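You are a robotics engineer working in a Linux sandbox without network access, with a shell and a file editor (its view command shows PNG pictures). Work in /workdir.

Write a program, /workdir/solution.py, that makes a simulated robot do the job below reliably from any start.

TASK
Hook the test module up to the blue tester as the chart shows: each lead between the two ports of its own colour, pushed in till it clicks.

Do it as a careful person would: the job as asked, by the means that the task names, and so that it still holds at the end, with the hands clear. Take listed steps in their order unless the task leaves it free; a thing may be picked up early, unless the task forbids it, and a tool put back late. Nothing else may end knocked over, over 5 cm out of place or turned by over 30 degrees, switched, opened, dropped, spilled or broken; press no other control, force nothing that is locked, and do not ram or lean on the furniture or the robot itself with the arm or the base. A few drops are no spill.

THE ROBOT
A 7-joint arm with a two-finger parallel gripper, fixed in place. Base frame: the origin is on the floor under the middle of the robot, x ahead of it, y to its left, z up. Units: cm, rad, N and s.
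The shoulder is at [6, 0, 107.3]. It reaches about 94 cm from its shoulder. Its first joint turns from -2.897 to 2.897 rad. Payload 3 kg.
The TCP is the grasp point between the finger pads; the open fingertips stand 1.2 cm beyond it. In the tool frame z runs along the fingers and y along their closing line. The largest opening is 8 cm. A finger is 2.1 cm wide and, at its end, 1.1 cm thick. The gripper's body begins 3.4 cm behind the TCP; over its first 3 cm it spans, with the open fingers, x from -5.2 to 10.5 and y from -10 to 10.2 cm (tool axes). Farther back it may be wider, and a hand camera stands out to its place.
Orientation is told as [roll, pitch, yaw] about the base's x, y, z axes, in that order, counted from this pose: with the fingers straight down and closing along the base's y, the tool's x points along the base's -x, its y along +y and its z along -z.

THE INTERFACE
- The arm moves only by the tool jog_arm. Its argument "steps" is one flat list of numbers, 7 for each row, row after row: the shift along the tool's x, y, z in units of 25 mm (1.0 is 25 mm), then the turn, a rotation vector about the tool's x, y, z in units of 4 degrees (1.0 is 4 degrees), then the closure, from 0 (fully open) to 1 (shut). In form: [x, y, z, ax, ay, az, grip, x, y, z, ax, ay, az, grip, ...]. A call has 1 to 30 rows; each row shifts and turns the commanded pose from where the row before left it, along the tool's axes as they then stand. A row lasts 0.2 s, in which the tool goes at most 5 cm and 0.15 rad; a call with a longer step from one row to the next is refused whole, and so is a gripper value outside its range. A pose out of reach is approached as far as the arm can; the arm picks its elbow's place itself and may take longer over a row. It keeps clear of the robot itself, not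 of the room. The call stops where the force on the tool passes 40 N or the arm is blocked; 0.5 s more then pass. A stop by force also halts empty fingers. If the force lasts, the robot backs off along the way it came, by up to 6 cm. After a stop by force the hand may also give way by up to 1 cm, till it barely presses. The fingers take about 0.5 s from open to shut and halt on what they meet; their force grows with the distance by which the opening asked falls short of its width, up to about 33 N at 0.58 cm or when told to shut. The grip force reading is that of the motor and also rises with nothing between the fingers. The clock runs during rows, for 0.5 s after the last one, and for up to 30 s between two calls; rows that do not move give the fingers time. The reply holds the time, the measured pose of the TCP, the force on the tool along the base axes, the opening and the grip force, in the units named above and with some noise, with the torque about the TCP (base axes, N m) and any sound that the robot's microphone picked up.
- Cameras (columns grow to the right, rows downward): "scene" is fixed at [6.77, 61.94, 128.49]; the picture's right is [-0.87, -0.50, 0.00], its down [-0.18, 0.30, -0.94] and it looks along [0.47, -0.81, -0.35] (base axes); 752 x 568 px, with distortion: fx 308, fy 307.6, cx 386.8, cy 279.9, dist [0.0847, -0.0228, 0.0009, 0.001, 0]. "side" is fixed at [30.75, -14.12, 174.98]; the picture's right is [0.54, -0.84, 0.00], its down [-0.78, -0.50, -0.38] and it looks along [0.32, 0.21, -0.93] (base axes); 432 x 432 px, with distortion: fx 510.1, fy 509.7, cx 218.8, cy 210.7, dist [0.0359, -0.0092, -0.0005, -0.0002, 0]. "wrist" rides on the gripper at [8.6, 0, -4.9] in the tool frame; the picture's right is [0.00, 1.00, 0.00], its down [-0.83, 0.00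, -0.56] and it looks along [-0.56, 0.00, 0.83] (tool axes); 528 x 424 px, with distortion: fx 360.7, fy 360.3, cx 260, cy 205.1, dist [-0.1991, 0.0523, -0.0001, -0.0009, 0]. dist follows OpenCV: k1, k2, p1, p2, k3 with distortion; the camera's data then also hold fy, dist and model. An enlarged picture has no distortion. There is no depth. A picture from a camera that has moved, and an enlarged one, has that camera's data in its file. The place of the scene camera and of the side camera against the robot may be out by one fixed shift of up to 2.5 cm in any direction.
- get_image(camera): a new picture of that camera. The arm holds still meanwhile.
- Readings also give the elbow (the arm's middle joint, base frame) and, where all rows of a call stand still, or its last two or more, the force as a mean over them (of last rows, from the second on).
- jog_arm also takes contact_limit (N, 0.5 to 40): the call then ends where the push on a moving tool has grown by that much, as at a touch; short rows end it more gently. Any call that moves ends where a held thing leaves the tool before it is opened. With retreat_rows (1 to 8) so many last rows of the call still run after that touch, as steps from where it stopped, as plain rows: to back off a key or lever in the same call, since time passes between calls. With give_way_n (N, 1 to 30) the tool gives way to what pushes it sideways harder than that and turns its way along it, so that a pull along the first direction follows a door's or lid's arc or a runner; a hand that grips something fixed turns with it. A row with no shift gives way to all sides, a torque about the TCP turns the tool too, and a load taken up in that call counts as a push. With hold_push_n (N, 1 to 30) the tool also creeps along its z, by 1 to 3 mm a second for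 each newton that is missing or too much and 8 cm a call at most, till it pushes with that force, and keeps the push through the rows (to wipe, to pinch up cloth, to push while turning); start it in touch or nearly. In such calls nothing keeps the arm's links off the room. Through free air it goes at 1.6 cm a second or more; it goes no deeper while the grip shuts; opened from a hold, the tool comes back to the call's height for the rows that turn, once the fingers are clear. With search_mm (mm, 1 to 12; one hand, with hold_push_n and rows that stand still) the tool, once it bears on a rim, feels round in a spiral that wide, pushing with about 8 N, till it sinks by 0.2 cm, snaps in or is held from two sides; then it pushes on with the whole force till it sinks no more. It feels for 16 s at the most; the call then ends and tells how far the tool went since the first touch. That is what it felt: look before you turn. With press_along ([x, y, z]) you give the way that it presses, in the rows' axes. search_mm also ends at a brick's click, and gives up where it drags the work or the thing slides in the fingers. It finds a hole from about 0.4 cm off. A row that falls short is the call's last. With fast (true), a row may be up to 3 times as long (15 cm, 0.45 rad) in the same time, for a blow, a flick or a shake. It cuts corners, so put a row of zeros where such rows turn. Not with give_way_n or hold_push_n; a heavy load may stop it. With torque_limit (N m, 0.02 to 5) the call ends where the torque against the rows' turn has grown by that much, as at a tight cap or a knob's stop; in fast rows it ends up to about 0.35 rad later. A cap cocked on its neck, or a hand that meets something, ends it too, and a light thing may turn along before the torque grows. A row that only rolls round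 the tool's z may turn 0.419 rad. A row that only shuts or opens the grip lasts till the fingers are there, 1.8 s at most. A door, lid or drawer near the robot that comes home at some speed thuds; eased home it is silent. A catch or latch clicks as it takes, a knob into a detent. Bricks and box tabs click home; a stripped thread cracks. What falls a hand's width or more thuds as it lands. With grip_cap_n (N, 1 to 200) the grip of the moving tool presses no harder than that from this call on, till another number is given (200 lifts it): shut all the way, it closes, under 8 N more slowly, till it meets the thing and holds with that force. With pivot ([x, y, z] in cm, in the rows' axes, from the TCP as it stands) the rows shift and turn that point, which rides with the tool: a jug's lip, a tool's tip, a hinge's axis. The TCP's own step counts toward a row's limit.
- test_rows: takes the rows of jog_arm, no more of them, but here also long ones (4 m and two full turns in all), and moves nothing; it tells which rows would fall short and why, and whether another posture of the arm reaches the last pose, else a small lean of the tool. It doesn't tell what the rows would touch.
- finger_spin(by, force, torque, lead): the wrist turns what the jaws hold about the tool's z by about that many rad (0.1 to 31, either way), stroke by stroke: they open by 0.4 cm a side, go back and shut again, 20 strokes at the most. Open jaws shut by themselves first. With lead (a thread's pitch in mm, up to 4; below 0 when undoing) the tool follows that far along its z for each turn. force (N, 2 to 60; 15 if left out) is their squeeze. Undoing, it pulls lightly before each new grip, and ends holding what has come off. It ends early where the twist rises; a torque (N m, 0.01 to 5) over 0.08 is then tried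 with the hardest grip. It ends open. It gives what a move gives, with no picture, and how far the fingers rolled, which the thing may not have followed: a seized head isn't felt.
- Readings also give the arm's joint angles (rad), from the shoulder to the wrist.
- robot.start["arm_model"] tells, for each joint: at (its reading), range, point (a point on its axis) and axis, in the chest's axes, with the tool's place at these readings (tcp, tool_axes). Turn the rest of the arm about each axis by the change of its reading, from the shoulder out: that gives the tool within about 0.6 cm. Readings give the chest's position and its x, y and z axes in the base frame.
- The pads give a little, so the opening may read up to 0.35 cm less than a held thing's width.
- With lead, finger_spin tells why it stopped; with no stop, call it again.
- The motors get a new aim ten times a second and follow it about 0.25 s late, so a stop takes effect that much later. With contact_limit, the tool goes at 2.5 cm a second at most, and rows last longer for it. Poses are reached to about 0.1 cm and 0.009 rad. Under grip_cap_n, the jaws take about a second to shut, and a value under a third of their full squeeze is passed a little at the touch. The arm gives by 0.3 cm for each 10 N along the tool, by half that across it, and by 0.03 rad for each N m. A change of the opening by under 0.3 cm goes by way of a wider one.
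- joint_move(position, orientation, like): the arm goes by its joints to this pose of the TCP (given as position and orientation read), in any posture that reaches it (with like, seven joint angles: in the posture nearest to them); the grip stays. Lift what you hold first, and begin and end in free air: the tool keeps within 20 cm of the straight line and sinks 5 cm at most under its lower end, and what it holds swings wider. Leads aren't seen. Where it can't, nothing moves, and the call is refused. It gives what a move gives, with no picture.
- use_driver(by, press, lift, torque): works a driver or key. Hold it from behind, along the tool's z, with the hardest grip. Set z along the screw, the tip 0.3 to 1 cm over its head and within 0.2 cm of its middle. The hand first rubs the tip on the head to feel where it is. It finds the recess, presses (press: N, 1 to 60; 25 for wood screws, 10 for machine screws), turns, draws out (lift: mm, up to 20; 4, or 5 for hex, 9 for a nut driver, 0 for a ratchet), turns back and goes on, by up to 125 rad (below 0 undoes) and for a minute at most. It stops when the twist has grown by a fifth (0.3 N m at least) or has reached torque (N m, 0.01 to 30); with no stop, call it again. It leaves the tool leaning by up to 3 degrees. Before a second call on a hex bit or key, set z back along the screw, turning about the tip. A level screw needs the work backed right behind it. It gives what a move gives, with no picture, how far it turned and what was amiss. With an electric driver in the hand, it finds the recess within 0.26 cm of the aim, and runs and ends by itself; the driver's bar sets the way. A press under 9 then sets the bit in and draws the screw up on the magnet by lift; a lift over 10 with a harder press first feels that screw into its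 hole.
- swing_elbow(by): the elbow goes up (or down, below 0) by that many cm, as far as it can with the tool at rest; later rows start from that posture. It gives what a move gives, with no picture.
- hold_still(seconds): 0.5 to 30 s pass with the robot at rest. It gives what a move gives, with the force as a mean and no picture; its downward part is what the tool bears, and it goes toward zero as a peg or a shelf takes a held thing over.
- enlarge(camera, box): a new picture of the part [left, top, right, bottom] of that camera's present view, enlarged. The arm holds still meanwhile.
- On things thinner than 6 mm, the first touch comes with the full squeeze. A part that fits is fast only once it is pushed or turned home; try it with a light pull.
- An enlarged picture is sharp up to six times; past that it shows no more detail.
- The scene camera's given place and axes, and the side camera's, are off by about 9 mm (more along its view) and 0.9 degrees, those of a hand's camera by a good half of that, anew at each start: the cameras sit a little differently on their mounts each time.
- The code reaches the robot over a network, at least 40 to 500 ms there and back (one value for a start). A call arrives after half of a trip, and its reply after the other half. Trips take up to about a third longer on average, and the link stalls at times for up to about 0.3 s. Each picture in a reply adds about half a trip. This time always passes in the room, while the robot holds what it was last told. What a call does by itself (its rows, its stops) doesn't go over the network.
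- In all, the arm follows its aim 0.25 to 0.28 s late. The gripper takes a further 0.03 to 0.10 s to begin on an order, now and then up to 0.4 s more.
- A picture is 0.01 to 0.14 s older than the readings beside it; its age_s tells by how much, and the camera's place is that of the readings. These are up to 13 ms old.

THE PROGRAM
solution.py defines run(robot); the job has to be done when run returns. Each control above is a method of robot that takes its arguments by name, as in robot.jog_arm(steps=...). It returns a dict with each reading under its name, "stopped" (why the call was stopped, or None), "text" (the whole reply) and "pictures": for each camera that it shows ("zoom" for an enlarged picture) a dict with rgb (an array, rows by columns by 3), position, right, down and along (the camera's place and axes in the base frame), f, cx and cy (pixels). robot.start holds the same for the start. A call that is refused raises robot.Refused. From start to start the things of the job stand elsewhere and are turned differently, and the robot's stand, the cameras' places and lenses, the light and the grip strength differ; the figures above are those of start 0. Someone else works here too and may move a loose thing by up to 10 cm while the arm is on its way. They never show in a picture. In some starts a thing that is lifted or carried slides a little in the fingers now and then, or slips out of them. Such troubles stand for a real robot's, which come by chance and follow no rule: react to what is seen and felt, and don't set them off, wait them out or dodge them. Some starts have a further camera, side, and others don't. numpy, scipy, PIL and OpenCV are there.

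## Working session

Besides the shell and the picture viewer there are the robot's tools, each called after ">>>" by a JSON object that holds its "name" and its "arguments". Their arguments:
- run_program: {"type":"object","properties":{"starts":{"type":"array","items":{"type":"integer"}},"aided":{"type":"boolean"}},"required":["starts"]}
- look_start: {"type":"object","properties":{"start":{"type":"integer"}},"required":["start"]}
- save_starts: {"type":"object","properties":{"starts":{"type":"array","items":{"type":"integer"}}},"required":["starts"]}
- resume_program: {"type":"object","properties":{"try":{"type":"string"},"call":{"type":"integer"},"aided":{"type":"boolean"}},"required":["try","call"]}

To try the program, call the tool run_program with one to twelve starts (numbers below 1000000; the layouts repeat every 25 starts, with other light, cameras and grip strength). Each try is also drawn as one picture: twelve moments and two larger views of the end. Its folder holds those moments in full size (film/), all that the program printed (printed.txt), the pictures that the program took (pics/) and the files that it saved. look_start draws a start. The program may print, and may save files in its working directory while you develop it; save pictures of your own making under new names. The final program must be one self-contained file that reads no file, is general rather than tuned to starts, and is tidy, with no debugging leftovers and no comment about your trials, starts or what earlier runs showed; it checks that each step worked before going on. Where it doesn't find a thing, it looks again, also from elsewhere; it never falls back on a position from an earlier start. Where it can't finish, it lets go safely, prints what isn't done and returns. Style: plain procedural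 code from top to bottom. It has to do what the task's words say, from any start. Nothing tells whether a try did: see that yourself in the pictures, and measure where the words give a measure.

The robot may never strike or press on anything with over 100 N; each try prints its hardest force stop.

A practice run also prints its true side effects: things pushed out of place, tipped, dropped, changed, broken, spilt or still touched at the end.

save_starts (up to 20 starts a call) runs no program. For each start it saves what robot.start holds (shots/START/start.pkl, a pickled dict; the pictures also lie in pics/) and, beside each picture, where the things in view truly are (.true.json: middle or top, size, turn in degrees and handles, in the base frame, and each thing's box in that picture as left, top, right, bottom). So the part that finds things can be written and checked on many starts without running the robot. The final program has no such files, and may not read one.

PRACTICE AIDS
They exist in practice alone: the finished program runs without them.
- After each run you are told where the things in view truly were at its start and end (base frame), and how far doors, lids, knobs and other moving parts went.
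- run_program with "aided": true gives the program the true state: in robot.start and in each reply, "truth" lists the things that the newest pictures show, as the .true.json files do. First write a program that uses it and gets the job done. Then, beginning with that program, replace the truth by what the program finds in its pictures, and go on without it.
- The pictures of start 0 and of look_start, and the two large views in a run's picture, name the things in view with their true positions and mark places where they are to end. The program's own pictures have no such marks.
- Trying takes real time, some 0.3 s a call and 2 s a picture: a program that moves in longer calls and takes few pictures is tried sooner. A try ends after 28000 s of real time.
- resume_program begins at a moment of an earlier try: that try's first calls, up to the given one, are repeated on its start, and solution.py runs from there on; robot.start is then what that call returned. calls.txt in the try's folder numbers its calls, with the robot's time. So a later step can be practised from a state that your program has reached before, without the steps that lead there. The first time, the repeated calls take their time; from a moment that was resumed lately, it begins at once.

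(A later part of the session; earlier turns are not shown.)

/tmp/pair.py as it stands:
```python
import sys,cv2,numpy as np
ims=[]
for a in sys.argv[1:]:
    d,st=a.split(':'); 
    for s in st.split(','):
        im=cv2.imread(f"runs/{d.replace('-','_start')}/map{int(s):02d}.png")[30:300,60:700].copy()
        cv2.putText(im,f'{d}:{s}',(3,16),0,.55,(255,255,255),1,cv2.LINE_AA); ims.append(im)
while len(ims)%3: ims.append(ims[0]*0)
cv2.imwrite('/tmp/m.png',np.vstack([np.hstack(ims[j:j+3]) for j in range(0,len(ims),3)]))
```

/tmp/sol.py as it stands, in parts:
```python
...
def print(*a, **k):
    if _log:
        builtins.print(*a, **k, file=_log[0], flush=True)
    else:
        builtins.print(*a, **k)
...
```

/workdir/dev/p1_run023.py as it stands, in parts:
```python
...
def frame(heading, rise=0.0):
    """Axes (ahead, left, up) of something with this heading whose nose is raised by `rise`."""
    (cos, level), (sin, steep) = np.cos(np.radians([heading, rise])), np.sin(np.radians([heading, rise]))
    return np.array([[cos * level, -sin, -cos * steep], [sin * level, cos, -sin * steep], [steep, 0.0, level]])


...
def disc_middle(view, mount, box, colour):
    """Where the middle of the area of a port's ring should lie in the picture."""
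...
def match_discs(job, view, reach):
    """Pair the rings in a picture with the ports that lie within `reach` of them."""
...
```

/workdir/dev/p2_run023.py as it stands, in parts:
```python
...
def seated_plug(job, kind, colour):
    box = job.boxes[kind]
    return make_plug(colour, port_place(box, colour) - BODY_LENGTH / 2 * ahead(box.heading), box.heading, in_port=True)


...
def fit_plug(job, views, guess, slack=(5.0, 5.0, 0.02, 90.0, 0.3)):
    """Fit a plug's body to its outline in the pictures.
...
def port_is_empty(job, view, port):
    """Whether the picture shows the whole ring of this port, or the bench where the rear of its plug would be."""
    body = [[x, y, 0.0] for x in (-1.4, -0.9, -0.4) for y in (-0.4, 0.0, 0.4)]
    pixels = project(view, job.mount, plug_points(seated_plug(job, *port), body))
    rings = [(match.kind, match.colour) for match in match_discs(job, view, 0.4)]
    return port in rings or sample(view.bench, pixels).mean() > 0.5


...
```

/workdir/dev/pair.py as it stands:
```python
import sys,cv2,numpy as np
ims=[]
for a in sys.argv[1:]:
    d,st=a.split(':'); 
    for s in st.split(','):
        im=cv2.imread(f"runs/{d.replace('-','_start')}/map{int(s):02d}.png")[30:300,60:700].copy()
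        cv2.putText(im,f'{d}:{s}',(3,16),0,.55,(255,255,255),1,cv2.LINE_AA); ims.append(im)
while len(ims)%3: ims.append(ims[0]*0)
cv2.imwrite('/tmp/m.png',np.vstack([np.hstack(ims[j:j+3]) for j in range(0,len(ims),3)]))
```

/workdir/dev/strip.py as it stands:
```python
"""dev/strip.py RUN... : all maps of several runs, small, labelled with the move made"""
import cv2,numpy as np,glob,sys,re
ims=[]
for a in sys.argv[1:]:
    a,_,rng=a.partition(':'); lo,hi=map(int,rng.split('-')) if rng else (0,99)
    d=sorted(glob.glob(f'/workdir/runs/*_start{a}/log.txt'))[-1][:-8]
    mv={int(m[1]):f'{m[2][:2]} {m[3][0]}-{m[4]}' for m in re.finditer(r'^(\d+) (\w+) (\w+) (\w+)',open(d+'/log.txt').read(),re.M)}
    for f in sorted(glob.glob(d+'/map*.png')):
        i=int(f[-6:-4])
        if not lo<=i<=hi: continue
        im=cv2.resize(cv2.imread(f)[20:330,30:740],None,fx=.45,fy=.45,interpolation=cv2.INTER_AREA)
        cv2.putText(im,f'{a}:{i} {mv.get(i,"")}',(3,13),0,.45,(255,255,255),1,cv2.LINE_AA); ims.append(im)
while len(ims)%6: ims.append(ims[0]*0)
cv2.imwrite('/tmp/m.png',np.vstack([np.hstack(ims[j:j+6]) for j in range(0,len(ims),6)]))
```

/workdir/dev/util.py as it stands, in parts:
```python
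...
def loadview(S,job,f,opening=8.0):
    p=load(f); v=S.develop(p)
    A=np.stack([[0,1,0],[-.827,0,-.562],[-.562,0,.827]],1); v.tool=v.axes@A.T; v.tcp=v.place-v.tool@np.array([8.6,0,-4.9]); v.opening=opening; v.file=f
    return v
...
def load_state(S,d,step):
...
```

View /tmp/m.png

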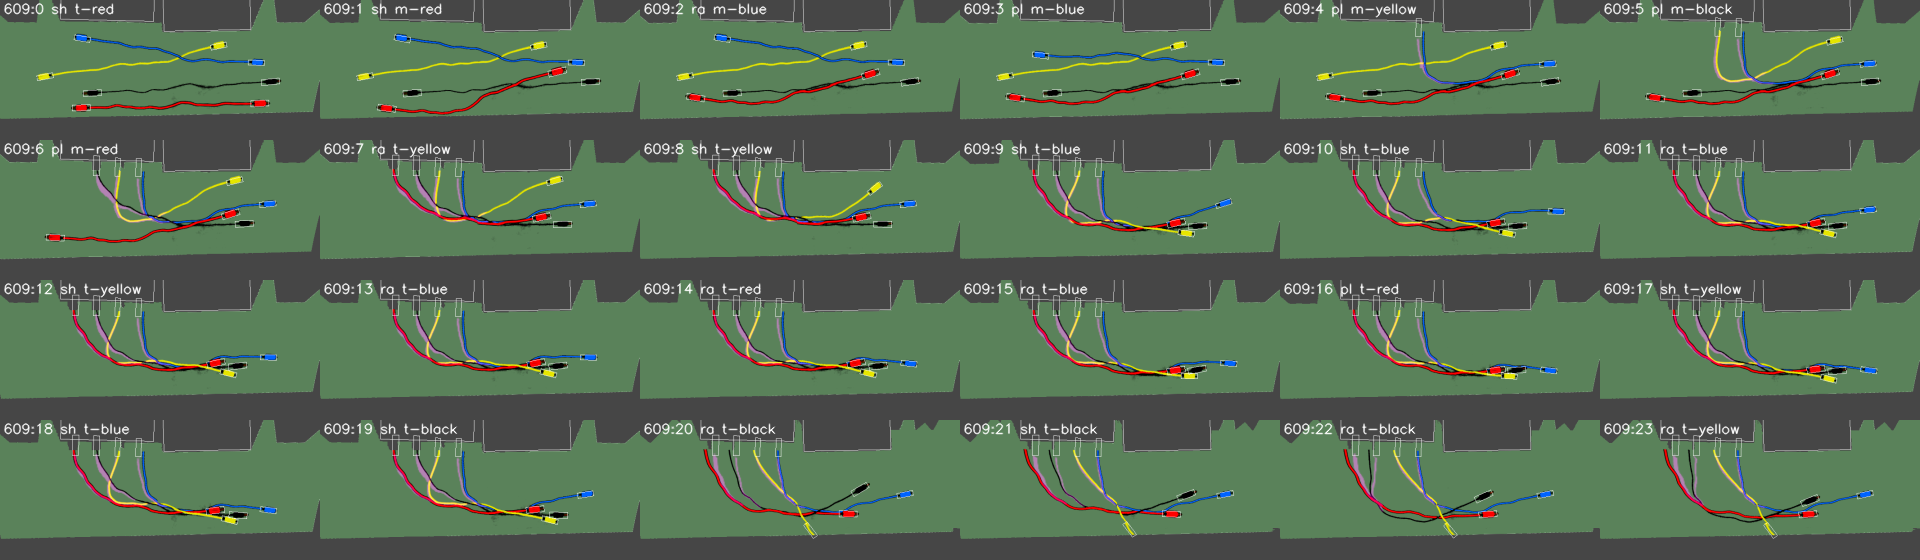

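```bash
cd /workdir; grep -v '^  look\|DBG' runs/023_start609/log.txt | cut -c1-260 | sed -n '/^6 plug_in/,/^27 /p'; grep -n -B12 EMPTY runs/023_start609/log.txt | cut -c1-200; python /tmp/pair.py 023-609:7,8,9,12,17,18,19,20,24
```

```text
6 plug_in module red t 411.4 5 / 5
  grip 1.94 [-0.02  0.02  0.02] F[0.8, -0.8, 0.2] c0.0 body1 turn 0 tilt 20.0 op 3.8 cov False
  carry h0.0 True None 1.94 F[-0.2, 0.3, 0.6] q[ 1.4  0.5  0.2  2.1  0.5  0.3 -1.2]
  carry h0.0 True None 1.94 F[0.6, 0.3, -0.7] q[ 1.8  0.9 -0.6  1.6  0.4  0.5  0.4]
  push False 0.61:6 0.55:9 0.54:10 0.41:14 0.23:13 0.01:12 snaps 1
   sh t-yellow 1.5+5.6   ra t-yellow 2.0+1.2
7 rake tester yellow t 486.5 4 / 4
  rake down [-0.13  0.    0.06] False 23 [-4. -4. -0.]
  rake end [-0.09 -0.05  0.12] False [-0.6, 0.2, 0.6]
   sh t-yellow 1.5+3.0   ra t-yellow 4.0+2.0   sh t-blue 4.5+2.9
8 shift tester yellow t 516.9 4 / 4
  grip 1.54 [ 0.   -0.03 -0.02] F[-0.4, 0.2, 0.5] c1.0 body0 turn 30 tilt 17.0 op 5.0 cov False
  carry h0.0 True None 1.54 F[0.9, -0.4, -0.7] q[ 1.5  0.5 -0.8  2.6  0.2  0.2  1.2]
   pl t-red 0.0+17.7   sh t-red 2.1+17.7   pl t-black 4.0+8.2   ra t-red 6.0+9.1   sh t-black 6.5+8.6   sh t-blue 6.5+4.7   sh t-yellow 8.5+4.3   ra t-black 10.5+5.3   ra t-blue 10.5+1.1
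9 shift tester blue t 569.8 4 / 4
  grip 1.55 [0.03 0.04 0.01] F[-0.3, 0.2, 0.4] c4.4 body0 turn 0 tilt 4.0 op 3.5 cov False
  carry h0.0 True None 1.55 F[-0.3, 0.1, 0.5] q[ 0.4  0.5 -0.2  2.1  0.   0.5  1.3]
   pl t-red 0.0+20.8   sh t-red 2.1+20.7   pl t-black 4.0+10.3   ra t-red 6.0+8.1   sh t-black 6.5+10.2   sh t-yellow 8.5+4.4   sh t-blue 8.5+0.2
10 shift tester blue t 620.8 4 / 4
  grip 1.56 [ 0.01 -0.03 -0.01] F[-0.2, 0.5, 1.1] c0.1 body0 turn 0 tilt 4.0 op 3.5 cov False
  carry h0.0 True None 1.56 F[-0.5, 0.1, -0.5] q[ 0.5  0.5 -0.1  2.2 -0.1  0.4  1.5]
   pl t-red 0.0+20.5   sh t-red 2.1+20.5   pl t-black 4.0+11.3   ra t-red 6.0+8.2   sh t-black 6.5+10.7   sh t-yellow 8.5+4.8   ra t-black 10.5+6.4   ra t-blue 10.5+1.0   sh t-blue 11.5+5.8
11 rake tester blue t 674.5 4 / 4
  rake down [ 0.03 -0.04  0.02] False 5 [-2. -2.  0.]
  rake end [-0.02 -0.06  0.  ] False [-0.2, -0.6, 0.6]
   pl t-red 0.0+20.6   sh t-red 2.1+20.4   pl t-black 4.0+12.4   ra t-red 6.0+8.0   sh t-black 6.5+11.7   sh t-yellow 8.5+4.5   ra t-black 10.5+6.3   sh t-blue 11.5+6.0   ra t-yellow 12.5+5.5   ra t-blue 12.5+1.3
12 shift tester yellow t 710.8 4 / 4
  touch [ 0.03 -0.04  0.83] [0.0, 0.0, 3.1] 195 4.0 4.1
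   pl t-red 0.0+20.6   sh t-red 2.1+20.4   pl t-black 4.0+11.6   ra t-red 6.0+7.9   sh t-black 6.5+10.8   ra t-black 10.5+6.3   sh t-yellow 11.5+4.4   sh t-blue 11.5+5.9   ra t-yellow 12.5+5.6   ra t-blue 12.5+1.2
13 rake tester blue t 754.1 4 / 4
  rake down [ 0.02 -0.04  0.01] False 5 [-2. -2.  0.]
  rake end [ 0.09 -0.01  0.1 ] False [-0.2, 1.0, -0.2]
   pl t-red 0.0+20.4   sh t-red 2.1+20.2   pl t-black 4.0+12.4   ra t-red 6.0+7.6   sh t-black 6.5+11.8   ra t-black 10.5+6.0   sh t-yellow 11.5+3.3   sh t-blue 11.5+5.3   ra t-yellow 12.5+5.3
14 rake tester red t 790.0 4 / 4
  rake down [ 0.16 -0.02  0.02] False 5 [-2. -2.  0.]
  rake end [ 0.17 -0.01  0.06] False [-0.2, 0.2, 0.0]
   pl t-red 0.0+20.0   sh t-red 2.1+20.1   pl t-black 4.0+inf   sh t-black 6.5+21.0   ra t-red 8.0+13.4   ra t-black 10.5+15.2   sh t-yellow 11.5+inf   sh t-blue 11.5+8.7   ra t-yellow 12.5+13.5   pl t-blue 14.0+8.8   ra t-blue 15.5+1.7
15 rake tester blue t 824.8 4 / 4
  rake down [0.16 0.04 0.08] False 5 [-2. -2.  0.]
  rake end [0.16 0.02 0.12] False [-0.4, 0.6, 0.4]
   pl t-red 0.0+19.9   sh t-red 2.1+20.0   pl t-black 4.0+inf   sh t-black 6.5+20.7   ra t-red 8.0+12.6   ra t-black 10.5+15.8   sh t-yellow 11.5+inf   sh t-blue 11.5+16.3   ra t-yellow 12.5+13.7   pl t-blue 14.0+17.3   ra t-blue 19.5+5.2
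16 plug_in tester red t 856.7 4 / 4
  grip 2.24 [ 0.02 -0.01  0.02] F[-0.8, 0.8, 1.3] c1.6 body1 turn 0 tilt 30.0 op 3.8 cov False
   pl t-red 2.0+18.4   sh t-red 2.1+17.8   pl t-black 4.0+inf   sh t-black 6.5+10.5   ra t-red 8.0+13.3   ra t-black 10.5+15.5   sh t-yellow 11.5+3.7   sh t-blue 11.5+7.1   ra t-yellow 12.5+10.9   pl t-blue 14.0+7.9
17 shift tester yellow t 900.8 4 / 4
  grip 2.32 [-0.09  0.05  0.12] F[0.1, -0.1, 2.9] c3.3 body0 turn 210 tilt 4.0 op 5.0 cov False
   pl t-red 2.0+18.1   sh t-red 2.1+17.4   pl t-black 4.0+inf   sh t-black 6.5+9.9   ra t-red 8.0+13.4   ra t-black 10.5+16.6   sh t-blue 11.5+4.4   ra t-yellow 12.5+9.5   pl t-blue 14.0+4.4   sh t-yellow 15.5+3.5
18 shift tester blue t 947.3 4 / 4
  grip 1.56 [ 0.09 -0.02  0.04] F[0.4, 0.0, 0.3] c4.4 body0 turn 0 tilt 4.0 op 3.5 cov False
  carry h0.0 True None 1.56 F[-0.6, -0.2, 0.3] q[ 0.4  0.5 -0.   2.2 -0.1  0.4  1.4]
   pl t-red 2.0+18.0   sh t-red 2.1+17.3   pl t-black 4.0+inf   sh t-black 6.5+9.3   ra t-red 8.0+13.7   ra t-black 10.5+14.8   ra t-yellow 12.5+10.9   pl t-blue 14.0+7.3   sh t-blue 15.5+7.6   sh t-yellow 15.5+3.3
19 shift tester black t 999.7 4 / 4
  grip 1.91 [-0.03 -0.05  0.09] F[-0.1, -0.4, -0.3] c8.9 body-1 turn 15 tilt 4.0 op 4.4 cov False
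  carry h0.0 True None 1.91 F[0.3, -0.5, -0.6] q[ 0.6  0.4 -0.   2.3 -0.1  0.4  1.3]
   sh t-red -1.4+9.3   sh t-black 0.5+4.4   pl t-red 2.0+8.9   ra t-black 2.5+1.9   ra t-yellow 3.0+4.6   pl t-black 4.0+4.0
20 rake tester black t 1076.5 3 / 4
  rake down [0.13 0.11 0.06] False 5 [ 1. -3.  0.]
  rake end [0.05 0.06 0.05] False [0.5, -0.6, 1.1]
   sh t-red -1.4+9.5   sh t-black 0.5+4.5   pl t-red 2.0+9.3   ra t-yellow 3.0+4.9   pl t-black 4.0+4.1   ra t-red 4.5+6.0   ra t-black 4.5+3.5   sh t-yellow 5.0+6.8
21 shift tester black t 1131.8 3 / 4
  grip 1.95 [ 0.08  0.01 -0.03] F[0.1, 0.7, -0.4] c4.2 body0 turn 0 tilt 4.0 op 3.8 cov False
  carry h0.0 True None 1.95 F[0.4, 0.0, -0.6] q[ 0.8  0.4 -0.1  2.4 -0.1  0.4  1.8]
   sh t-red -1.4+9.7   pl t-red 2.0+9.2   ra t-yellow 3.0+4.9   sh t-black 3.5+6.3   pl t-black 4.0+5.9   ra t-red 4.5+10.9   ra t-black 4.5+2.3   sh t-yellow 5.0+5.7
22 rake tester black t 1203.8 3 / 4
  rake down [0.05 0.04 0.07] False 5 [ 1. -3.  0.]
  rake end [0.08 0.01 0.08] False [-0.5, -0.4, 0.3]
   sh t-red -1.4+11.4   pl t-red 2.0+11.5   ra t-yellow 3.0+4.9   sh t-black 3.5+7.1   pl t-black 4.0+inf   ra t-red 4.5+10.8   sh t-yellow 5.0+4.7   ra t-black 7.5+4.6
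23 rake tester yellow t 1257.1 3 / 4
  rake down [ 0.05 -0.    0.04] False 5 [-3. -1.  0.]
  rake end [-0.04 -0.02 -0.01] False [0.1, 0.4, 0.5]
   sh t-red -1.4+11.2   pl t-red 2.0+inf   sh t-black 3.5+6.6   pl t-black 4.0+inf   ra t-red 4.5+11.0   sh t-yellow 5.0+5.9   ra t-yellow 6.0+5.0   ra t-black 7.5+5.5
24 shift tester red t 1314.6 3 / 4
  grip 1.92 [0.02 0.01 0.01] F[-0.8, -0.3, 0.5] c10.3 body0 turn 0 tilt 4.0 op 2.9 cov False
  carry h0.0 True None 1.92 F[-0.3, 0.1, 0.2] q[ 1.3  0.5 -0.5  2.3  0.4  0.4  1.1]
   sh t-red 0.7+7.0   pl t-red 2.0+5.9   sh t-black 3.5+9.3   ra t-red 4.5+4.8   sh t-yellow 5.0+4.2   ra t-yellow 6.0+5.3   ra t-black 7.5+3.4
25 shift tester red t 1389.1 3 / 4
  grip 1.93 [-0.04  0.07  0.01] F[-0.5, 0.5, 0.6] c6.6 body1 turn 0 tilt 27.0 op 2.9 cov False
  carry h0.0 True None 1.93 F[0.7, -1.6, 0.1] q[ 1.6  0.6 -0.7  2.3 -0.4  0.2  1.7]
   pl t-red 2.0+6.8   sh t-black 3.5+9.0   sh t-red 3.7+7.2   ra t-red 4.5+2.3   sh t-yellow 5.0+6.9   ra t-yellow 6.0+4.2
26 rake tester red t 1463.5 3 / 4
  rake down [ 0.08 -0.05  0.09] False 5 [ 1. -3.  0.]
  rake end [ 0.12 -0.13  0.06] False [1.0, -0.6, -0.7]
   pl t-red 2.0+7.1   sh t-black 3.5+9.4   sh t-red 3.7+7.5   sh t-yellow 5.0+6.6   ra t-yellow 6.0+3.8   ra t-red 7.5+3.5   ra t-black 7.5+3.6
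27 plug_in tester red t 1517.2 3 / 4
198-35 rake tester yellow t 2158.3 0 / 1
199-  rake down [-0.01  0.19  0.23] True 31 [ 1. -3. -0.]
200-  rake end [ 0.01 -0.1  -0.03] False [-0.1, -0.3, 0.0]
201-   ra t-yellow 9.9+3.9   sh t-yellow 12.1+1.8
202-36 rake tester yellow t 2217.5 0 / 1
203-  rake down [ 0.09 -0.07  0.  ] False 5 [ 1. -3.  0.]
204-  rake end [ 0.17 -0.04  0.05] False [-0.5, 0.8, 0.7]
205-   sh t-yellow 12.1+2.1   ra t-yellow 14.2+4.7
206-37 shift tester yellow t 2273.1 0 / 1
207-  grip 0.39 [-0.03 -0.08  0.03] F[0.0, -0.1, -0.5] c2.1 lead6 turn 0 tilt 17.0 op 2.7 cov False
208-  carry h0.0 False stopped in row 16: the force on the tool changed by as much  0.39 F[-0.1, -0.3, 0.0] q[ 1.4  0.6  0.   1.9  0.5  0.6 -1.6]
209-  carry h0.0 True None 0.39 F[0.2, -0.4, -0.3] q[ 1.1  0.4  0.1  2.2  0.1  0.8 -2.7]
210:  EMPTY ('module', 'yellow')
```

View /tmp/m.png

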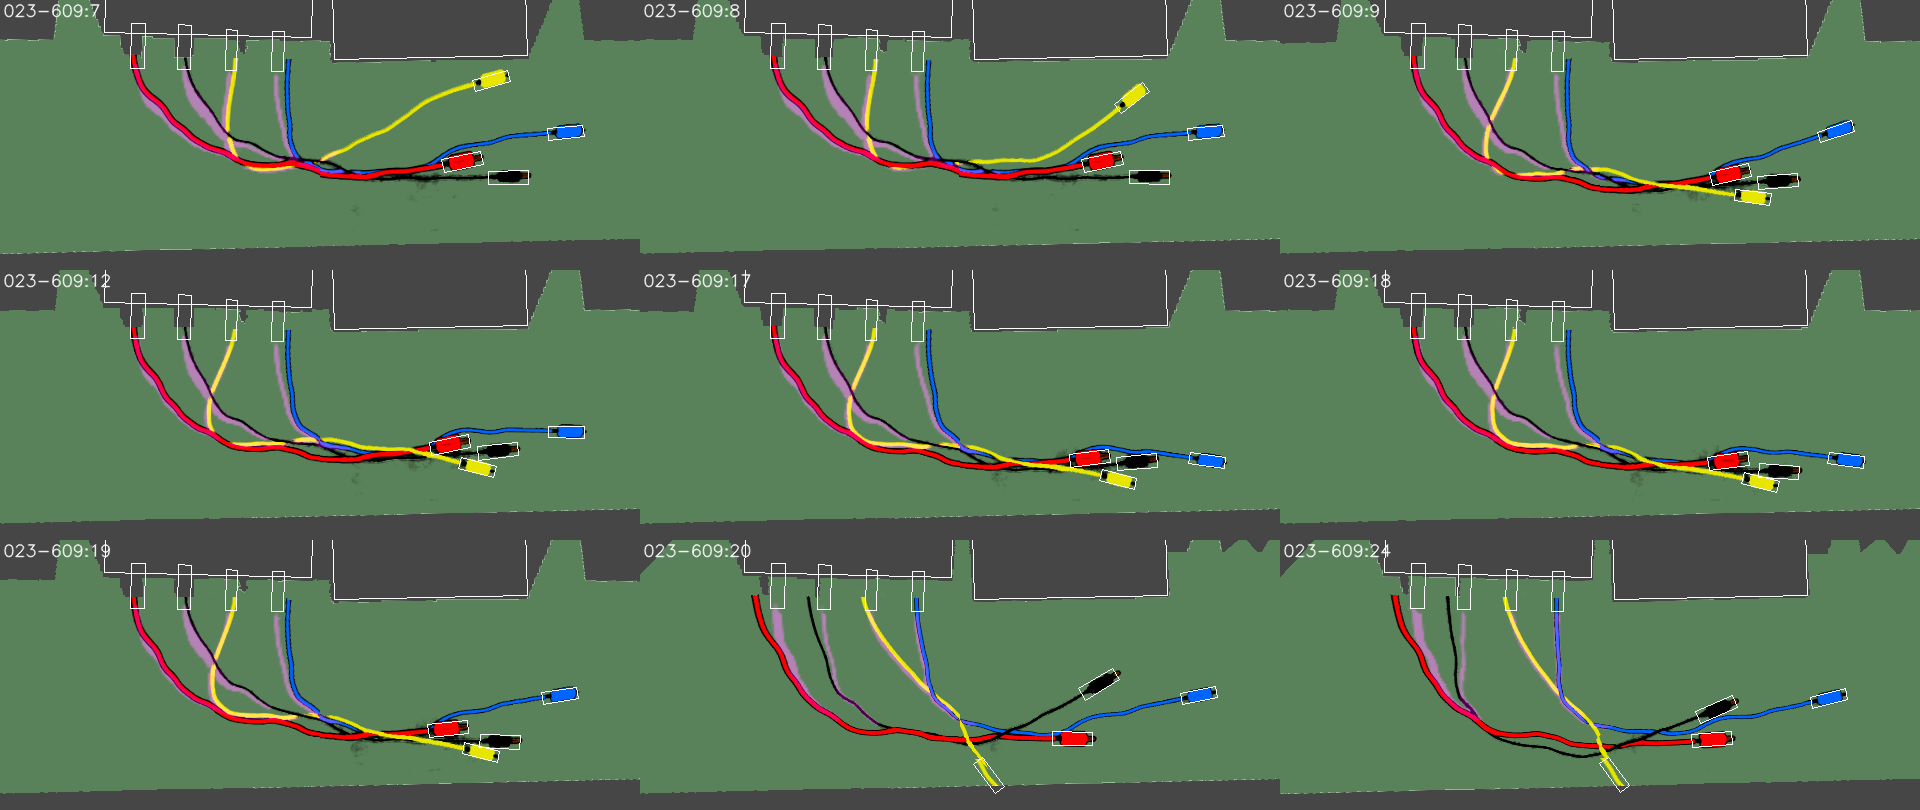

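```bash
cd /workdir; python dev/strip.py 610:0-35; cp /tmp/m.png /tmp/m1.png; python /tmp/pair.py 023-609:27,28,30,32,34,35,36,37,38
```

```text
(no output)
```

View /tmp/m1.png

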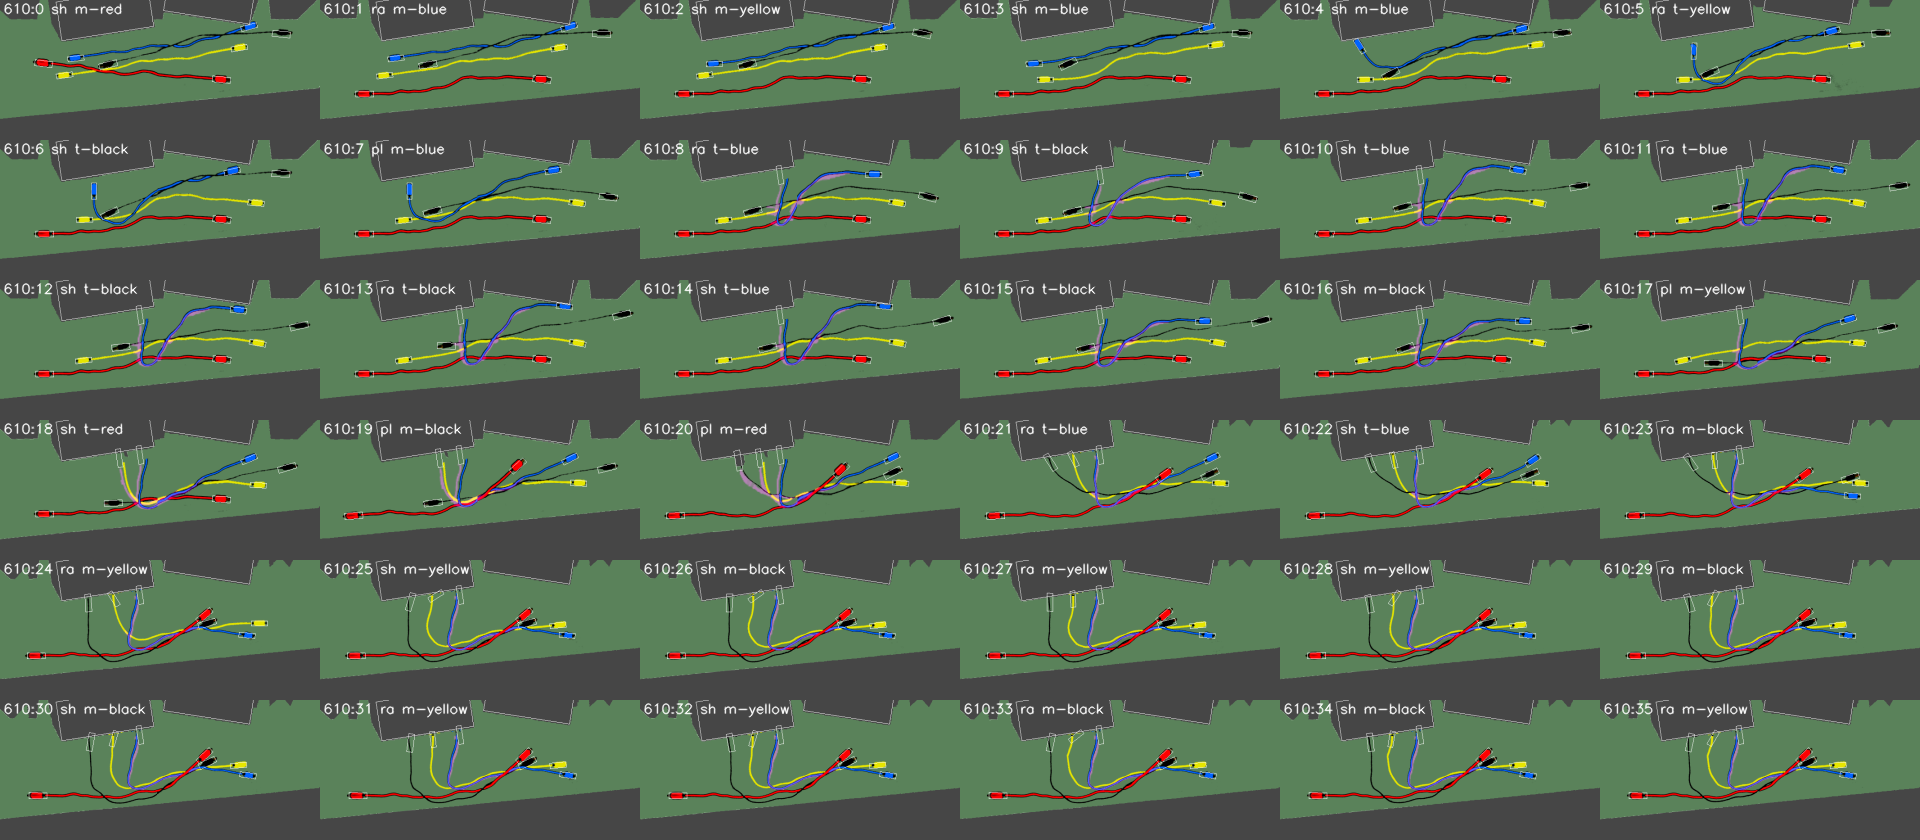

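View /tmp/m.png

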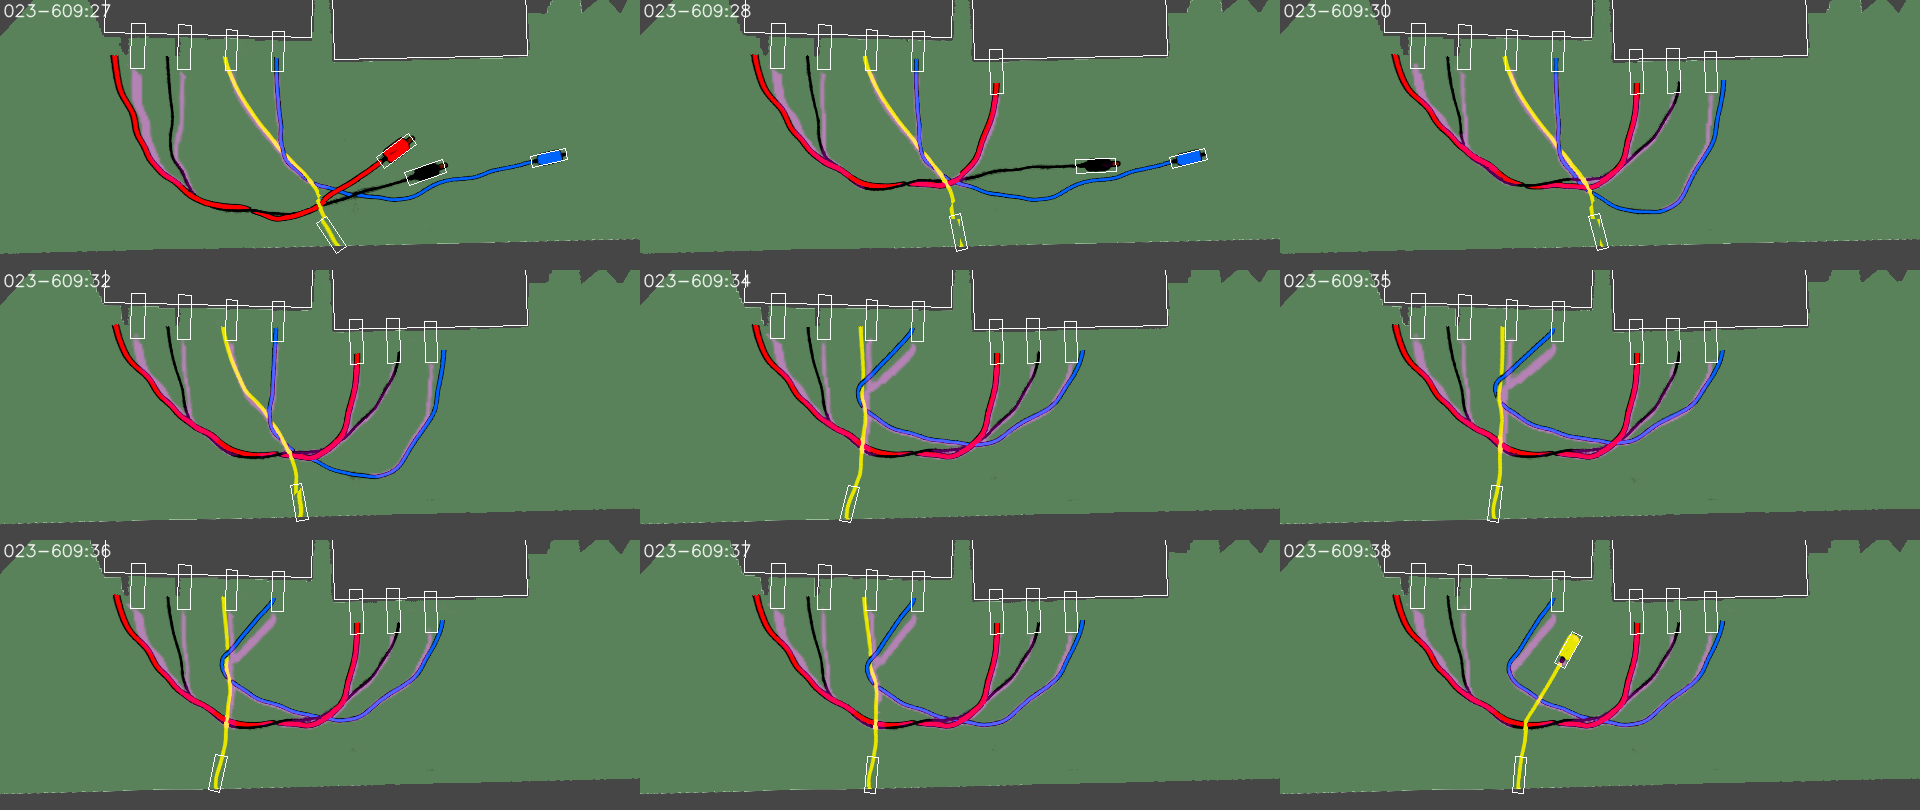

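```bash
cd /workdir; grep -v 'DBG' runs/023_start610/log.txt | cut -c1-420 | sed -n '/^17 plug_in/,/^22 /p'; grep DBG runs/023_start610/log.txt; grep -n -A8 'passenger? black 15' runs/023_start605/log.txt | cut -c1-300;  grep -n -B8 -A8 'PUT BACK' runs/023_start605/log.txt | cut -c1-300; ls runs/023_start610/pics | wc -l
```

```text
17 plug_in module yellow t 788.8 7 / 7
  look q1.00 d[-0.04  0.04 -0.  ] h-0.1 r-0.1
  look q1.00 d[ 0.05  0.04 -0.04] h-0.1 r-1.6
  grip 1.54 [0.   0.01 0.04] F[0.5, -0.7, 0.8] c0.0 body1 turn 0 tilt 20.0 op 3.5 cov False
  carry h0.0 True None 1.54 F[1.3, -0.3, -0.9] q[ 1.3  0.6  0.2  2.   0.5  0.4 -1.5]
  carry h0.0 True None 1.54 F[0.4, -0.2, -0.1] q[ 1.8  0.7 -0.5  2.   0.5  0.3  0.2]
  push False 0.57:7 0.48:8 0.44:10 0.25:8 0.08:7 snaps 1
   sh t-blue -1.0+3.7   ra t-blue -0.5+2.5   pl m-black 0.0+3.2   sh t-black 1.2+0.9   sh t-red 1.5+0.4
18 shift tester red t 854.0 6 / 6
  look q1.00 d[-0.04  0.02 -0.  ] h-0.1 r-0.0
  look q1.00 d[-0.04  0.02 -0.01] h-0.1 r-0.6
  grip 1.89 [-0.05 -0.01  0.05] F[0.3, -0.1, -0.4] c0.1 body0 turn 0 tilt 4.0 op 3.8 cov False
  carry h0.0 True None 1.89 F[0.0, -0.5, -0.3] q[ 0.9  0.5 -0.   2.2 -0.1  0.4  1.2]
   sh t-blue -1.0+2.8   ra t-blue -0.5+2.6   pl m-black 0.0+1.6   sh t-black 1.2+1.0
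19 plug_in module black t 902.7 6 / 6
  look q0.83 d[ 0.28 -0.03 -0.  ] h-0.2 r-0.0
  look q0.81 d[ 0.41 -0.01 -0.02] h-0.2 r-2.1
  grip 1.9 [-0.    0.02  0.05] F[0.5, 0.6, 0.0] c0.0 body1 turn 0 tilt 20.0 op 3.8 cov False
  carry h0.0 True None 1.9 F[-0.4, -0.5, -0.4] q[ 1.2  0.4  0.2  2.3  0.7  0.3 -1.6]
  passenger? yellow 25 t931.2
  carry h0.0 True None 1.93 F[-0.6, -1.0, 0.3] q[ 2.   0.8 -0.6  1.9  0.5  0.3  0.3]
  push False 0.60:4 0.55:7 0.47:9 0.44:13 0.35:15 0.18:12 0.02:12 snaps 1
   sh t-blue -2.1+3.0   ra t-blue -1.6+2.8   sh t-black -0.4+2.2   pl m-red 0.0+0.0
20 plug_in module red t 969.1 5 / 5
  look q1.00 d[ 0.12 -0.03 -0.01] h1.4 r-0.1
  look q1.00 d[ 0.19 -0.02 -0.07] h1.5 r-0.8
  grip 1.89 [-0.04  0.04  0.03] F[0.0, -0.3, 0.0] c0.0 body1 turn 0 tilt 20.0 op 3.8 cov False
  carry h0.0 True None 1.89 F[-0.6, 0.3, -0.7] q[ 1.6  0.8  0.2  1.7  0.3  0.4 -0.9]
  carry h0.0 True None 1.89 F[-0.1, 0.0, -0.7] q[ 2.   0.8 -0.5  1.7  0.3  0.4  0.5]
  push True 1.50:1 1.49:7 1.48:11 1.48:15 1.40:15 1.16:15 1.15:16 0.93:14 0.92:15 0.73:14 0.24:3 0.06:5 -0.08:5 -0.21:5 -0.31:6 -0.32:10 -0.38:13 -0.48:16 -0.71:15 -0.80:15 -0.91:15 -1.04:15 -1.22:17 M[0.06 0.25 0.  ]  search [1.24 0.44 0.06] op 1.88 snaps 0
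  failed at [-0.   -0.04 -0.05] None 1.88
  carry h0.0 True None 1.89 F[0.5, 0.1, -0.6] q[ 1.5  0.8  0.2  1.6  0.1  0.4 -0.8]
  EMPTY ('module', 'black')
  EMPTY ('module', 'yellow')
   sh t-blue -2.1+3.7   ra t-blue -1.6+2.8   sh t-black -0.4+2.3   sh m-yellow 0.2+5.0   ra m-yellow 0.5+3.2
21 rake tester blue t 1094.7 5 / 7
  rake down [-0.   -0.04  0.01] False 5 [-3. -2.  0.]
  rake end [ 0.07 -0.09  0.15] False [-0.5, 0.5, -0.5]
   sh t-blue -2.1+2.8   sh t-yellow -1.5+8.6   sh t-black -0.4+2.7   sh m-yellow 0.2+5.5   ra m-yellow 0.5+3.6
22 shift tester blue t 1144.5 5 / 7
DBG calib [14, 15] 0.155 [(array([24.98, 68.59, 78.79]), np.float64(48.16)), (array([50.03, 46.51, 78.78]), np.float64(30.63))]
86:  passenger? black 15 t728.3
87-  seating lean 9 room 0.85
88-  carry h0.0 False stopped in row 17: the force on the tool changed by as much  1.92 F[-1.0, -1.0, 2.3] q[ 0.9  0.4  0.1  2.5  0.2 -0.1  0. ]
89-  failed at [-2.31  0.03  3.39] stopped in row 17: the force on the tool changed by as much as was asked; the co 1.92
90-  carry h0.0 True None 1.93 F[0.3, -0.2, -0.7] q[ 2.3  0.9 -1.2  2.6  0.7  0.4  1.1]
91-   pl t-red 2.0+2.5   sh t-red 2.4+2.7   sh t-yellow 3.0+9.2   sh t-black 3.1+8.5   sh t-blue 3.9+6.5   ra t-blue 4.4+2.4
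92-14 plug_in tester red t 789.6 3 / 4
93-  look q1.00 d[-0.06 -0.02 -0.  ] h1.4 r-0.0
94-  look q1.00 d[-0.02 -0.02 -0.01] h1.5 r-0.9
90-  carry h0.0 True None 1.93 F[0.3, -0.2, -0.7] q[ 2.3  0.9 -1.2  2.6  0.7  0.4  1.1]
91-   pl t-red 2.0+2.5   sh t-red 2.4+2.7   sh t-yellow 3.0+9.2   sh t-black 3.1+8.5   sh t-blue 3.9+6.5   ra t-blue 4.4+2.4
92-14 plug_in tester red t 789.6 3 / 4
93-  look q1.00 d[-0.06 -0.02 -0.  ] h1.4 r-0.0
94-  look q1.00 d[-0.02 -0.02 -0.01] h1.5 r-0.9
95-  STOP {} stopped in row 1: the force on the tool passed its limit at 41 N (the readings are from after the stop); the commanded pose is now the measured one [38.94 26.04 76.44] [ 1.854  0.695 -0.883  2.62   0.009  0.148  1.763]
96-  grip 1.7 [-0.25  0.07  0.34] F[-1.8, 0.1, 4.5] c2.1 body1 turn 0 tilt 30.0 op 3.8 cov False
97-  carry h0.0 True None 0.43 F[-0.1, -0.1, -0.3] q[ 2.2  0.6 -1.2  2.7  0.   0.3  1.7]
98:  PUT BACK
99-   sh t-red 2.4+2.4   sh t-black 3.7+4.4   pl t-black 4.0+3.8   sh t-blue 4.0+8.3   ra t-blue 4.5+2.6   sh t-yellow 4.6+0.9
100-15 shift tester red t 835.9 4 / 4
101-  look q1.00 d[ 0.02 -0.03 -0.  ] h0.5 r-0.1
102-  look q1.00 d[ 0.02 -0.04 -0.  ] h0.5 r-0.8
103-  grip 1.92 [0.01 0.03 0.03] F[-0.7, -0.1, 2.8] c1.9 body-1 turn 0 tilt 4.0 op 2.9 cov False
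104-  carry h0.0 True None 1.92 F[-0.4, -1.1, -0.2] q[ 0.7  0.4  0.1  2.4 -0.3  0.3  1.3]
105-   sh t-red 4.7+0.5   pl t-red 5.0+0.0
106-16 plug_in tester red t 881.5 4 / 4
628
```

```bash
cd /workdir; head -c 600 runs/023_start610/calls.txt; grep -n get_image runs/023_start610/calls.txt | awk '{print $1,$2,$3,$4,$5}' | sed -n 95,135p | tr '\n' ';'; ls runs/023_start610/pics | sed -n 190,270p | grep png | tr '\n' ' '; cat runs/023_start610/pics/$(ls runs/023_start610/pics | sed -n 191p)
```

```text
1 2.8 s joint_move
2 4.2 s hold_still
3 4.4 s get_image
4 6.3 s joint_move
5 7.7 s hold_still
6 7.9 s get_image
7 10.3 s joint_move
8 11.7 s hold_still
9 12.0 s get_image
10 14.1 s jog_arm
11 15.5 s hold_still
12 15.7 s get_image
13 19.0 s jog_arm
14 20.3 s hold_still
15 20.6 s get_image
16 22.9 s jog_arm
17 24.3 s hold_still
18 24.5 s get_image
19 26.1 s jog_arm
20 28.4 s joint_move
21 29.8 s hold_still
22 30.0 s get_image
23 32.3 s jog_arm
24 33.7 s hold_still
25 34.0 s get_image
26 37.2 s jog_arm
27 38.6 s hold_still
28 38.8 s get_image
29 41.3 s jog_arm
30 42.7 s hold_still
31 42.9 s get_i598:598 1128.4 s get_image ;601:601 1133.3 s get_image ;605:605 1140.5 s get_image ;608:608 1144.8 s get_image ;613:613 1155.2 s get_image ;616:616 1159.7 s get_image ;631:631 1188.3 s get_image ;634:634 1192.9 s get_image ;638:638 1199.6 s get_image ;641:641 1203.7 s get_image ;645:645 1210.8 s get_image ;648:648 1215.1 s get_image ;661:661 1241.8 s get_image ;664:664 1246.4 s get_image ;668:668 1252.6 s get_image ;671:671 1256.8 s get_image ;675:675 1263.1 s get_image ;678:678 1267.3 s get_image ;689:689 1291.2 s get_image ;692:692 1295.0 s get_image ;696:696 1301.1 s get_image ;699:699 1306.0 s get_image ;703:703 1312.9 s get_image ;706:706 1317.2 s get_image ;718:718 1341.9 s get_image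 ;721:721 1345.9 s get_image ;725:725 1352.0 s get_image ;728:728 1357.0 s get_image ;732:732 1363.9 s get_image ;735:735 1368.2 s get_image ;746:746 1389.2 s get_image ;749:749 1393.8 s get_image ;753:753 1400.6 s get_image ;756:756 1405.5 s get_image ;760:760 1412.6 s get_image ;763:763 1416.9 s get_image ;776:776 1441.0 s get_image ;779:779 1444.8 s get_image ;783:783 1451.0 s get_image ;786:786 1455.1 s get_image ;790:790 1462.1 s get_image ;134_wrist.png 1352_wrist.png 1355_wrist.png 1359_wrist.png 1363_wrist.png 1367_wrist.png 1370_wrist.png 1381_wrist.png 1384_wrist.png 1388_wrist.png 1391_wrist.png 1395_wrist.png 1398_wrist.png 1414_wrist.png 1417_wrist.png 1421_wrist.png 1424_wrist.png 1428_wrist.png 1431_wrist.png 1437_wrist.png 1440_wrist.png 1449_wrist.png 1463_wrist.png 1466_wrist.png 1470_wrist.png 1473_wrist.png 1477_wrist.png 1480_wrist.png 1489_wrist.png 1492_wrist.png 1496_wrist.png 1499_wrist.png 1503_wrist.png 1506_wrist.png 151_wrist.png 1525_wrist.png 1528_wrist.png 1532_wrist.png 1535_wrist.png 1539_wrist.png 1542_wrist.png {"position": [30.35, 24.4, 114.73], "right": [-0.6369, 0.771, -0.0018], "down": [0.7142, 0.5908, 0.3754], "along": [0.2904, 0.2378, -0.9269], "f": 360.7, "cx": 260.0, "cy": 205.1, "fy": 360.3, "dist": [-0.1991, 0.0523, -0.0001, -0.0009, 0], "model": "radial", "age_s": 0.118}
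```

```bash
cd /workdir; awk '$4=="get_image" && $2>880 && $2<1100 {printf "%s:%s ", $1,$2}' runs/023_start610/calls.txt; echo; cat > /tmp/bx.py <<'EOF'
import sys,time,glob; sys.path.insert(0,'dev'); sys.path.insert(0,'/tmp')
from util import *; import sol as S; from sol import *
d='runs/023_start610'; job=load_state(S,d,20)
for l in open(d+'/calls.txt'):
    n,t,_,what=l.split()[:4]
    if what=='get_image' and 890<float(t)<1100:
        v=loadview(S,job,f'{d}/pics/{int(n):03d}_wrist.png')
        if v.tcp[2]<job.bench+20: continue
        s=''
        for port in sorted(job.seated):
            home=seated_plug(job,*port); p=fit_plug(job,[v],home,(1.5,1.5,0.02,8.0,0.5))
            s+=f' | {port[1][:3]} q{p.quality:.2f} {((p.middle-home.middle)@frame(home.heading))[:2].round(2)} {p.heading-home.heading:.1f} {port_is_empty(job,v,port)}'
        m=[(q.kind[0]+q.colour[:3],(q.middle-disc_middle(v,job.mount,job.boxes[q.kind],q.colour)).round(1).tolist()) for q in match_discs(job,v,3.0)]
        print(n,t,s,m)
EOF
python /tmp/bx.py
```

```text
470:898.9 473:902.9 478:914.8 481:919.3 489:931.5 508:965.4 511:969.4 516:980.3 519:984.9 526:996.1 564:1069.1 567:1073.8 571:1079.8 574:1084.3 578:1090.7 581:1095.0 Traceback (most recent call last):
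  File "/tmp/bx.py", line 7, in <module>
    v=loadview(S,job,f'{d}/pics/{int(n):03d}_wrist.png')
  File "/workdir/dev/util.py", line 7, in loadview
    p=load(f); v=S.develop(p)
  File "/workdir/dev/util.py", line 3, in load
    p=json.load(open(f[:-4]+'.json')); p={k:(np.array(v) if isinstance(v,list) else v) for k,v in p.items()}
                ~~~~^^^^^^^^^^^^^^^^
FileNotFoundError: [Errno 2] No such file or directory: 'runs/023_start610/pics/470_wrist.json'
```

```bash
cd /workdir; ls runs/023_start610/pics | grep png | sort -n | awk -F_ '$1>460 && $1<600' | tr '\n' ' '; sed -i 's/{int(n):03d}_wrist/{int(n)+1:03d}_wrist/' /tmp/bx.py; python /tmp/bx.py
```

```text
463_wrist.png 468_wrist.png 471_wrist.png 478_wrist.png 495_wrist.png 498_wrist.png 504_wrist.png 507_wrist.png 522_wrist.png 525_wrist.png 531_wrist.png 534_wrist.png 542_wrist.png 562_wrist.png 565_wrist.png 570_wrist.png 573_wrist.png 580_wrist.png Traceback (most recent call last):
  File "/tmp/bx.py", line 7, in <module>
    v=loadview(S,job,f'{d}/pics/{int(n)+1:03d}_wrist.png')
  File "/workdir/dev/util.py", line 7, in loadview
    p=load(f); v=S.develop(p)
  File "/workdir/dev/util.py", line 3, in load
    p=json.load(open(f[:-4]+'.json')); p={k:(np.array(v) if isinstance(v,list) else v) for k,v in p.items()}
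                ~~~~^^^^^^^^^^^^^^^^
FileNotFoundError: [Errno 2] No such file or directory: 'runs/023_start610/pics/474_wrist.json'
```

```bash
cd /workdir; cat >> dev/util.py <<'EOF'
def pics(d):
    import os
    fs=sorted((f for f in glob.glob(d+'/pics/*_wrist.png') if not os.path.basename(f).startswith('000')),key=lambda f:int(os.path.basename(f).split('_')[0]))
    ts=[float(l.split()[1]) for l in open(d+'/calls.txt') if l.split()[3]=='get_image']
    assert len(fs)==len(ts),(len(fs),len(ts))
    return list(zip(ts,fs))
EOF
cat > /tmp/bx.py <<'EOF'
import sys,time,glob; sys.path.insert(0,'dev'); sys.path.insert(0,'/tmp')
from util import *; import sol as S; from sol import *
d='runs/023_start610'; job=load_state(S,d,20)
for t,f in pics(d):
    if 890<float(t)<1100:
        v=loadview(S,job,f)
        if v.tcp[2]<job.bench+20: continue
        s=''
        for port in sorted(job.seated):
            home=seated_plug(job,*port); p=fit_plug(job,[v],home,(1.5,1.5,0.02,8.0,0.5))
            s+=f' | {port[1][:3]} q{p.quality:.2f} {((p.middle-home.middle)@frame(home.heading))[:2].round(2)} {p.heading-home.heading:.1f} {port_is_empty(job,v,port)}'
        m=[(q.kind[0]+q.colour[:3],(q.middle-disc_middle(v,job.mount,job.boxes[q.kind],q.colour)).round(1).tolist()) for q in match_discs(job,v,3.0)]
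        print(f[-13:],t,s,m)
EOF
python /tmp/bx.py
```

```text
522_wrist.png 898.9  | bla q0.00 [0. 0.] 0.0 False | blu q1.00 [0.24 0.12] -2.7 False | yel q1.00 [-0.02 -0.01] 0.7 False [('tred', [-0.2, -0.0]), ('tyel', [-0.2, 0.1]), ('tblu', [-0.1, 0.1])]
525_wrist.png 902.9  | bla q0.00 [0. 0.] 0.0 True | blu q1.00 [ 0.18 -0.  ] -0.8 False | yel q1.00 [-0.06  0.03] 0.1 False [('tred', [-0.3, 0.0]), ('mred', [-0.2, -0.2])]
562_wrist.png 965.4  | bla q0.36 [0.35 0.11] 0.2 False | blu q1.00 [0.17 0.02] -1.4 False | yel q1.00 [-0.08  0.01] -0.6 False [('tred', [-0.3, -0.1]), ('mred', [-0.1, -0.3])]
565_wrist.png 969.4  | bla q0.00 [0. 0.] 0.0 False | blu q1.00 [0.21 0.1 ] -3.2 False | yel q1.00 [-0.05  0.02] 0.2 False [('tred', [-0.3, 0.0]), ('tyel', [-0.2, 0.1]), ('tblu', [-0.3, 0.0])]
620_wrist.png 1069.1  | bla q0.42 [-0.48  0.13] 3.7 True | blu q1.00 [0.14 0.68] -5.2 False | yel q0.95 [0.42 0.7 ] -0.2 True [('tred', [-0.4, 0.1]), ('mred', [4.8, 10.3])]
623_wrist.png 1073.8  | bla q0.00 [0. 0.] 0.0 False | blu q1.00 [0.22 0.81] -6.6 False | yel q0.61 [0.62 0.65] -0.9 False [('tred', [-0.1, -0.0]), ('tyel', [0.0, 0.0]), ('tblu', [0.0, -0.0])]
627_wrist.png 1079.8  | bla q0.19 [-0.02  0.6 ] 1.2 True | blu q1.00 [0.18 0.76] -5.3 False | yel q1.00 [0.47 0.68] -4.2 False [('tred', [-0.1, 0.1]), ('mred', [2.1, 11.3]), ('tyel', [-0.2, 0.1]), ('tblu', [-0.3, 0.3])]
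630_wrist.png 1084.3  | bla q0.00 [0. 0.] 0.0 False | blu q0.00 [0. 0.] 0.0 False | yel q0.00 [0. 0.] 0.0 False [('tyel', [0.0, 0.1])]
634_wrist.png 1090.7  | bla q0.00 [0. 0.] 0.0 False | blu q0.04 [ 0.06 -0.08] 0.0 False | yel q0.00 [0. 0.] 0.0 False [('tred', [-0.1, 0.2]), ('tyel', [-0.0, 0.2]), ('tblu', [-0.0, 0.2])]
637_wrist.png 1095.0  | bla q0.32 [1.03 0.55] -0.4 True | blu q0.84 [0.35 0.76] -2.4 False | yel q1.00 [0.51 0.67] -3.2 False [('mred', [-6.5, 9.8])]
```

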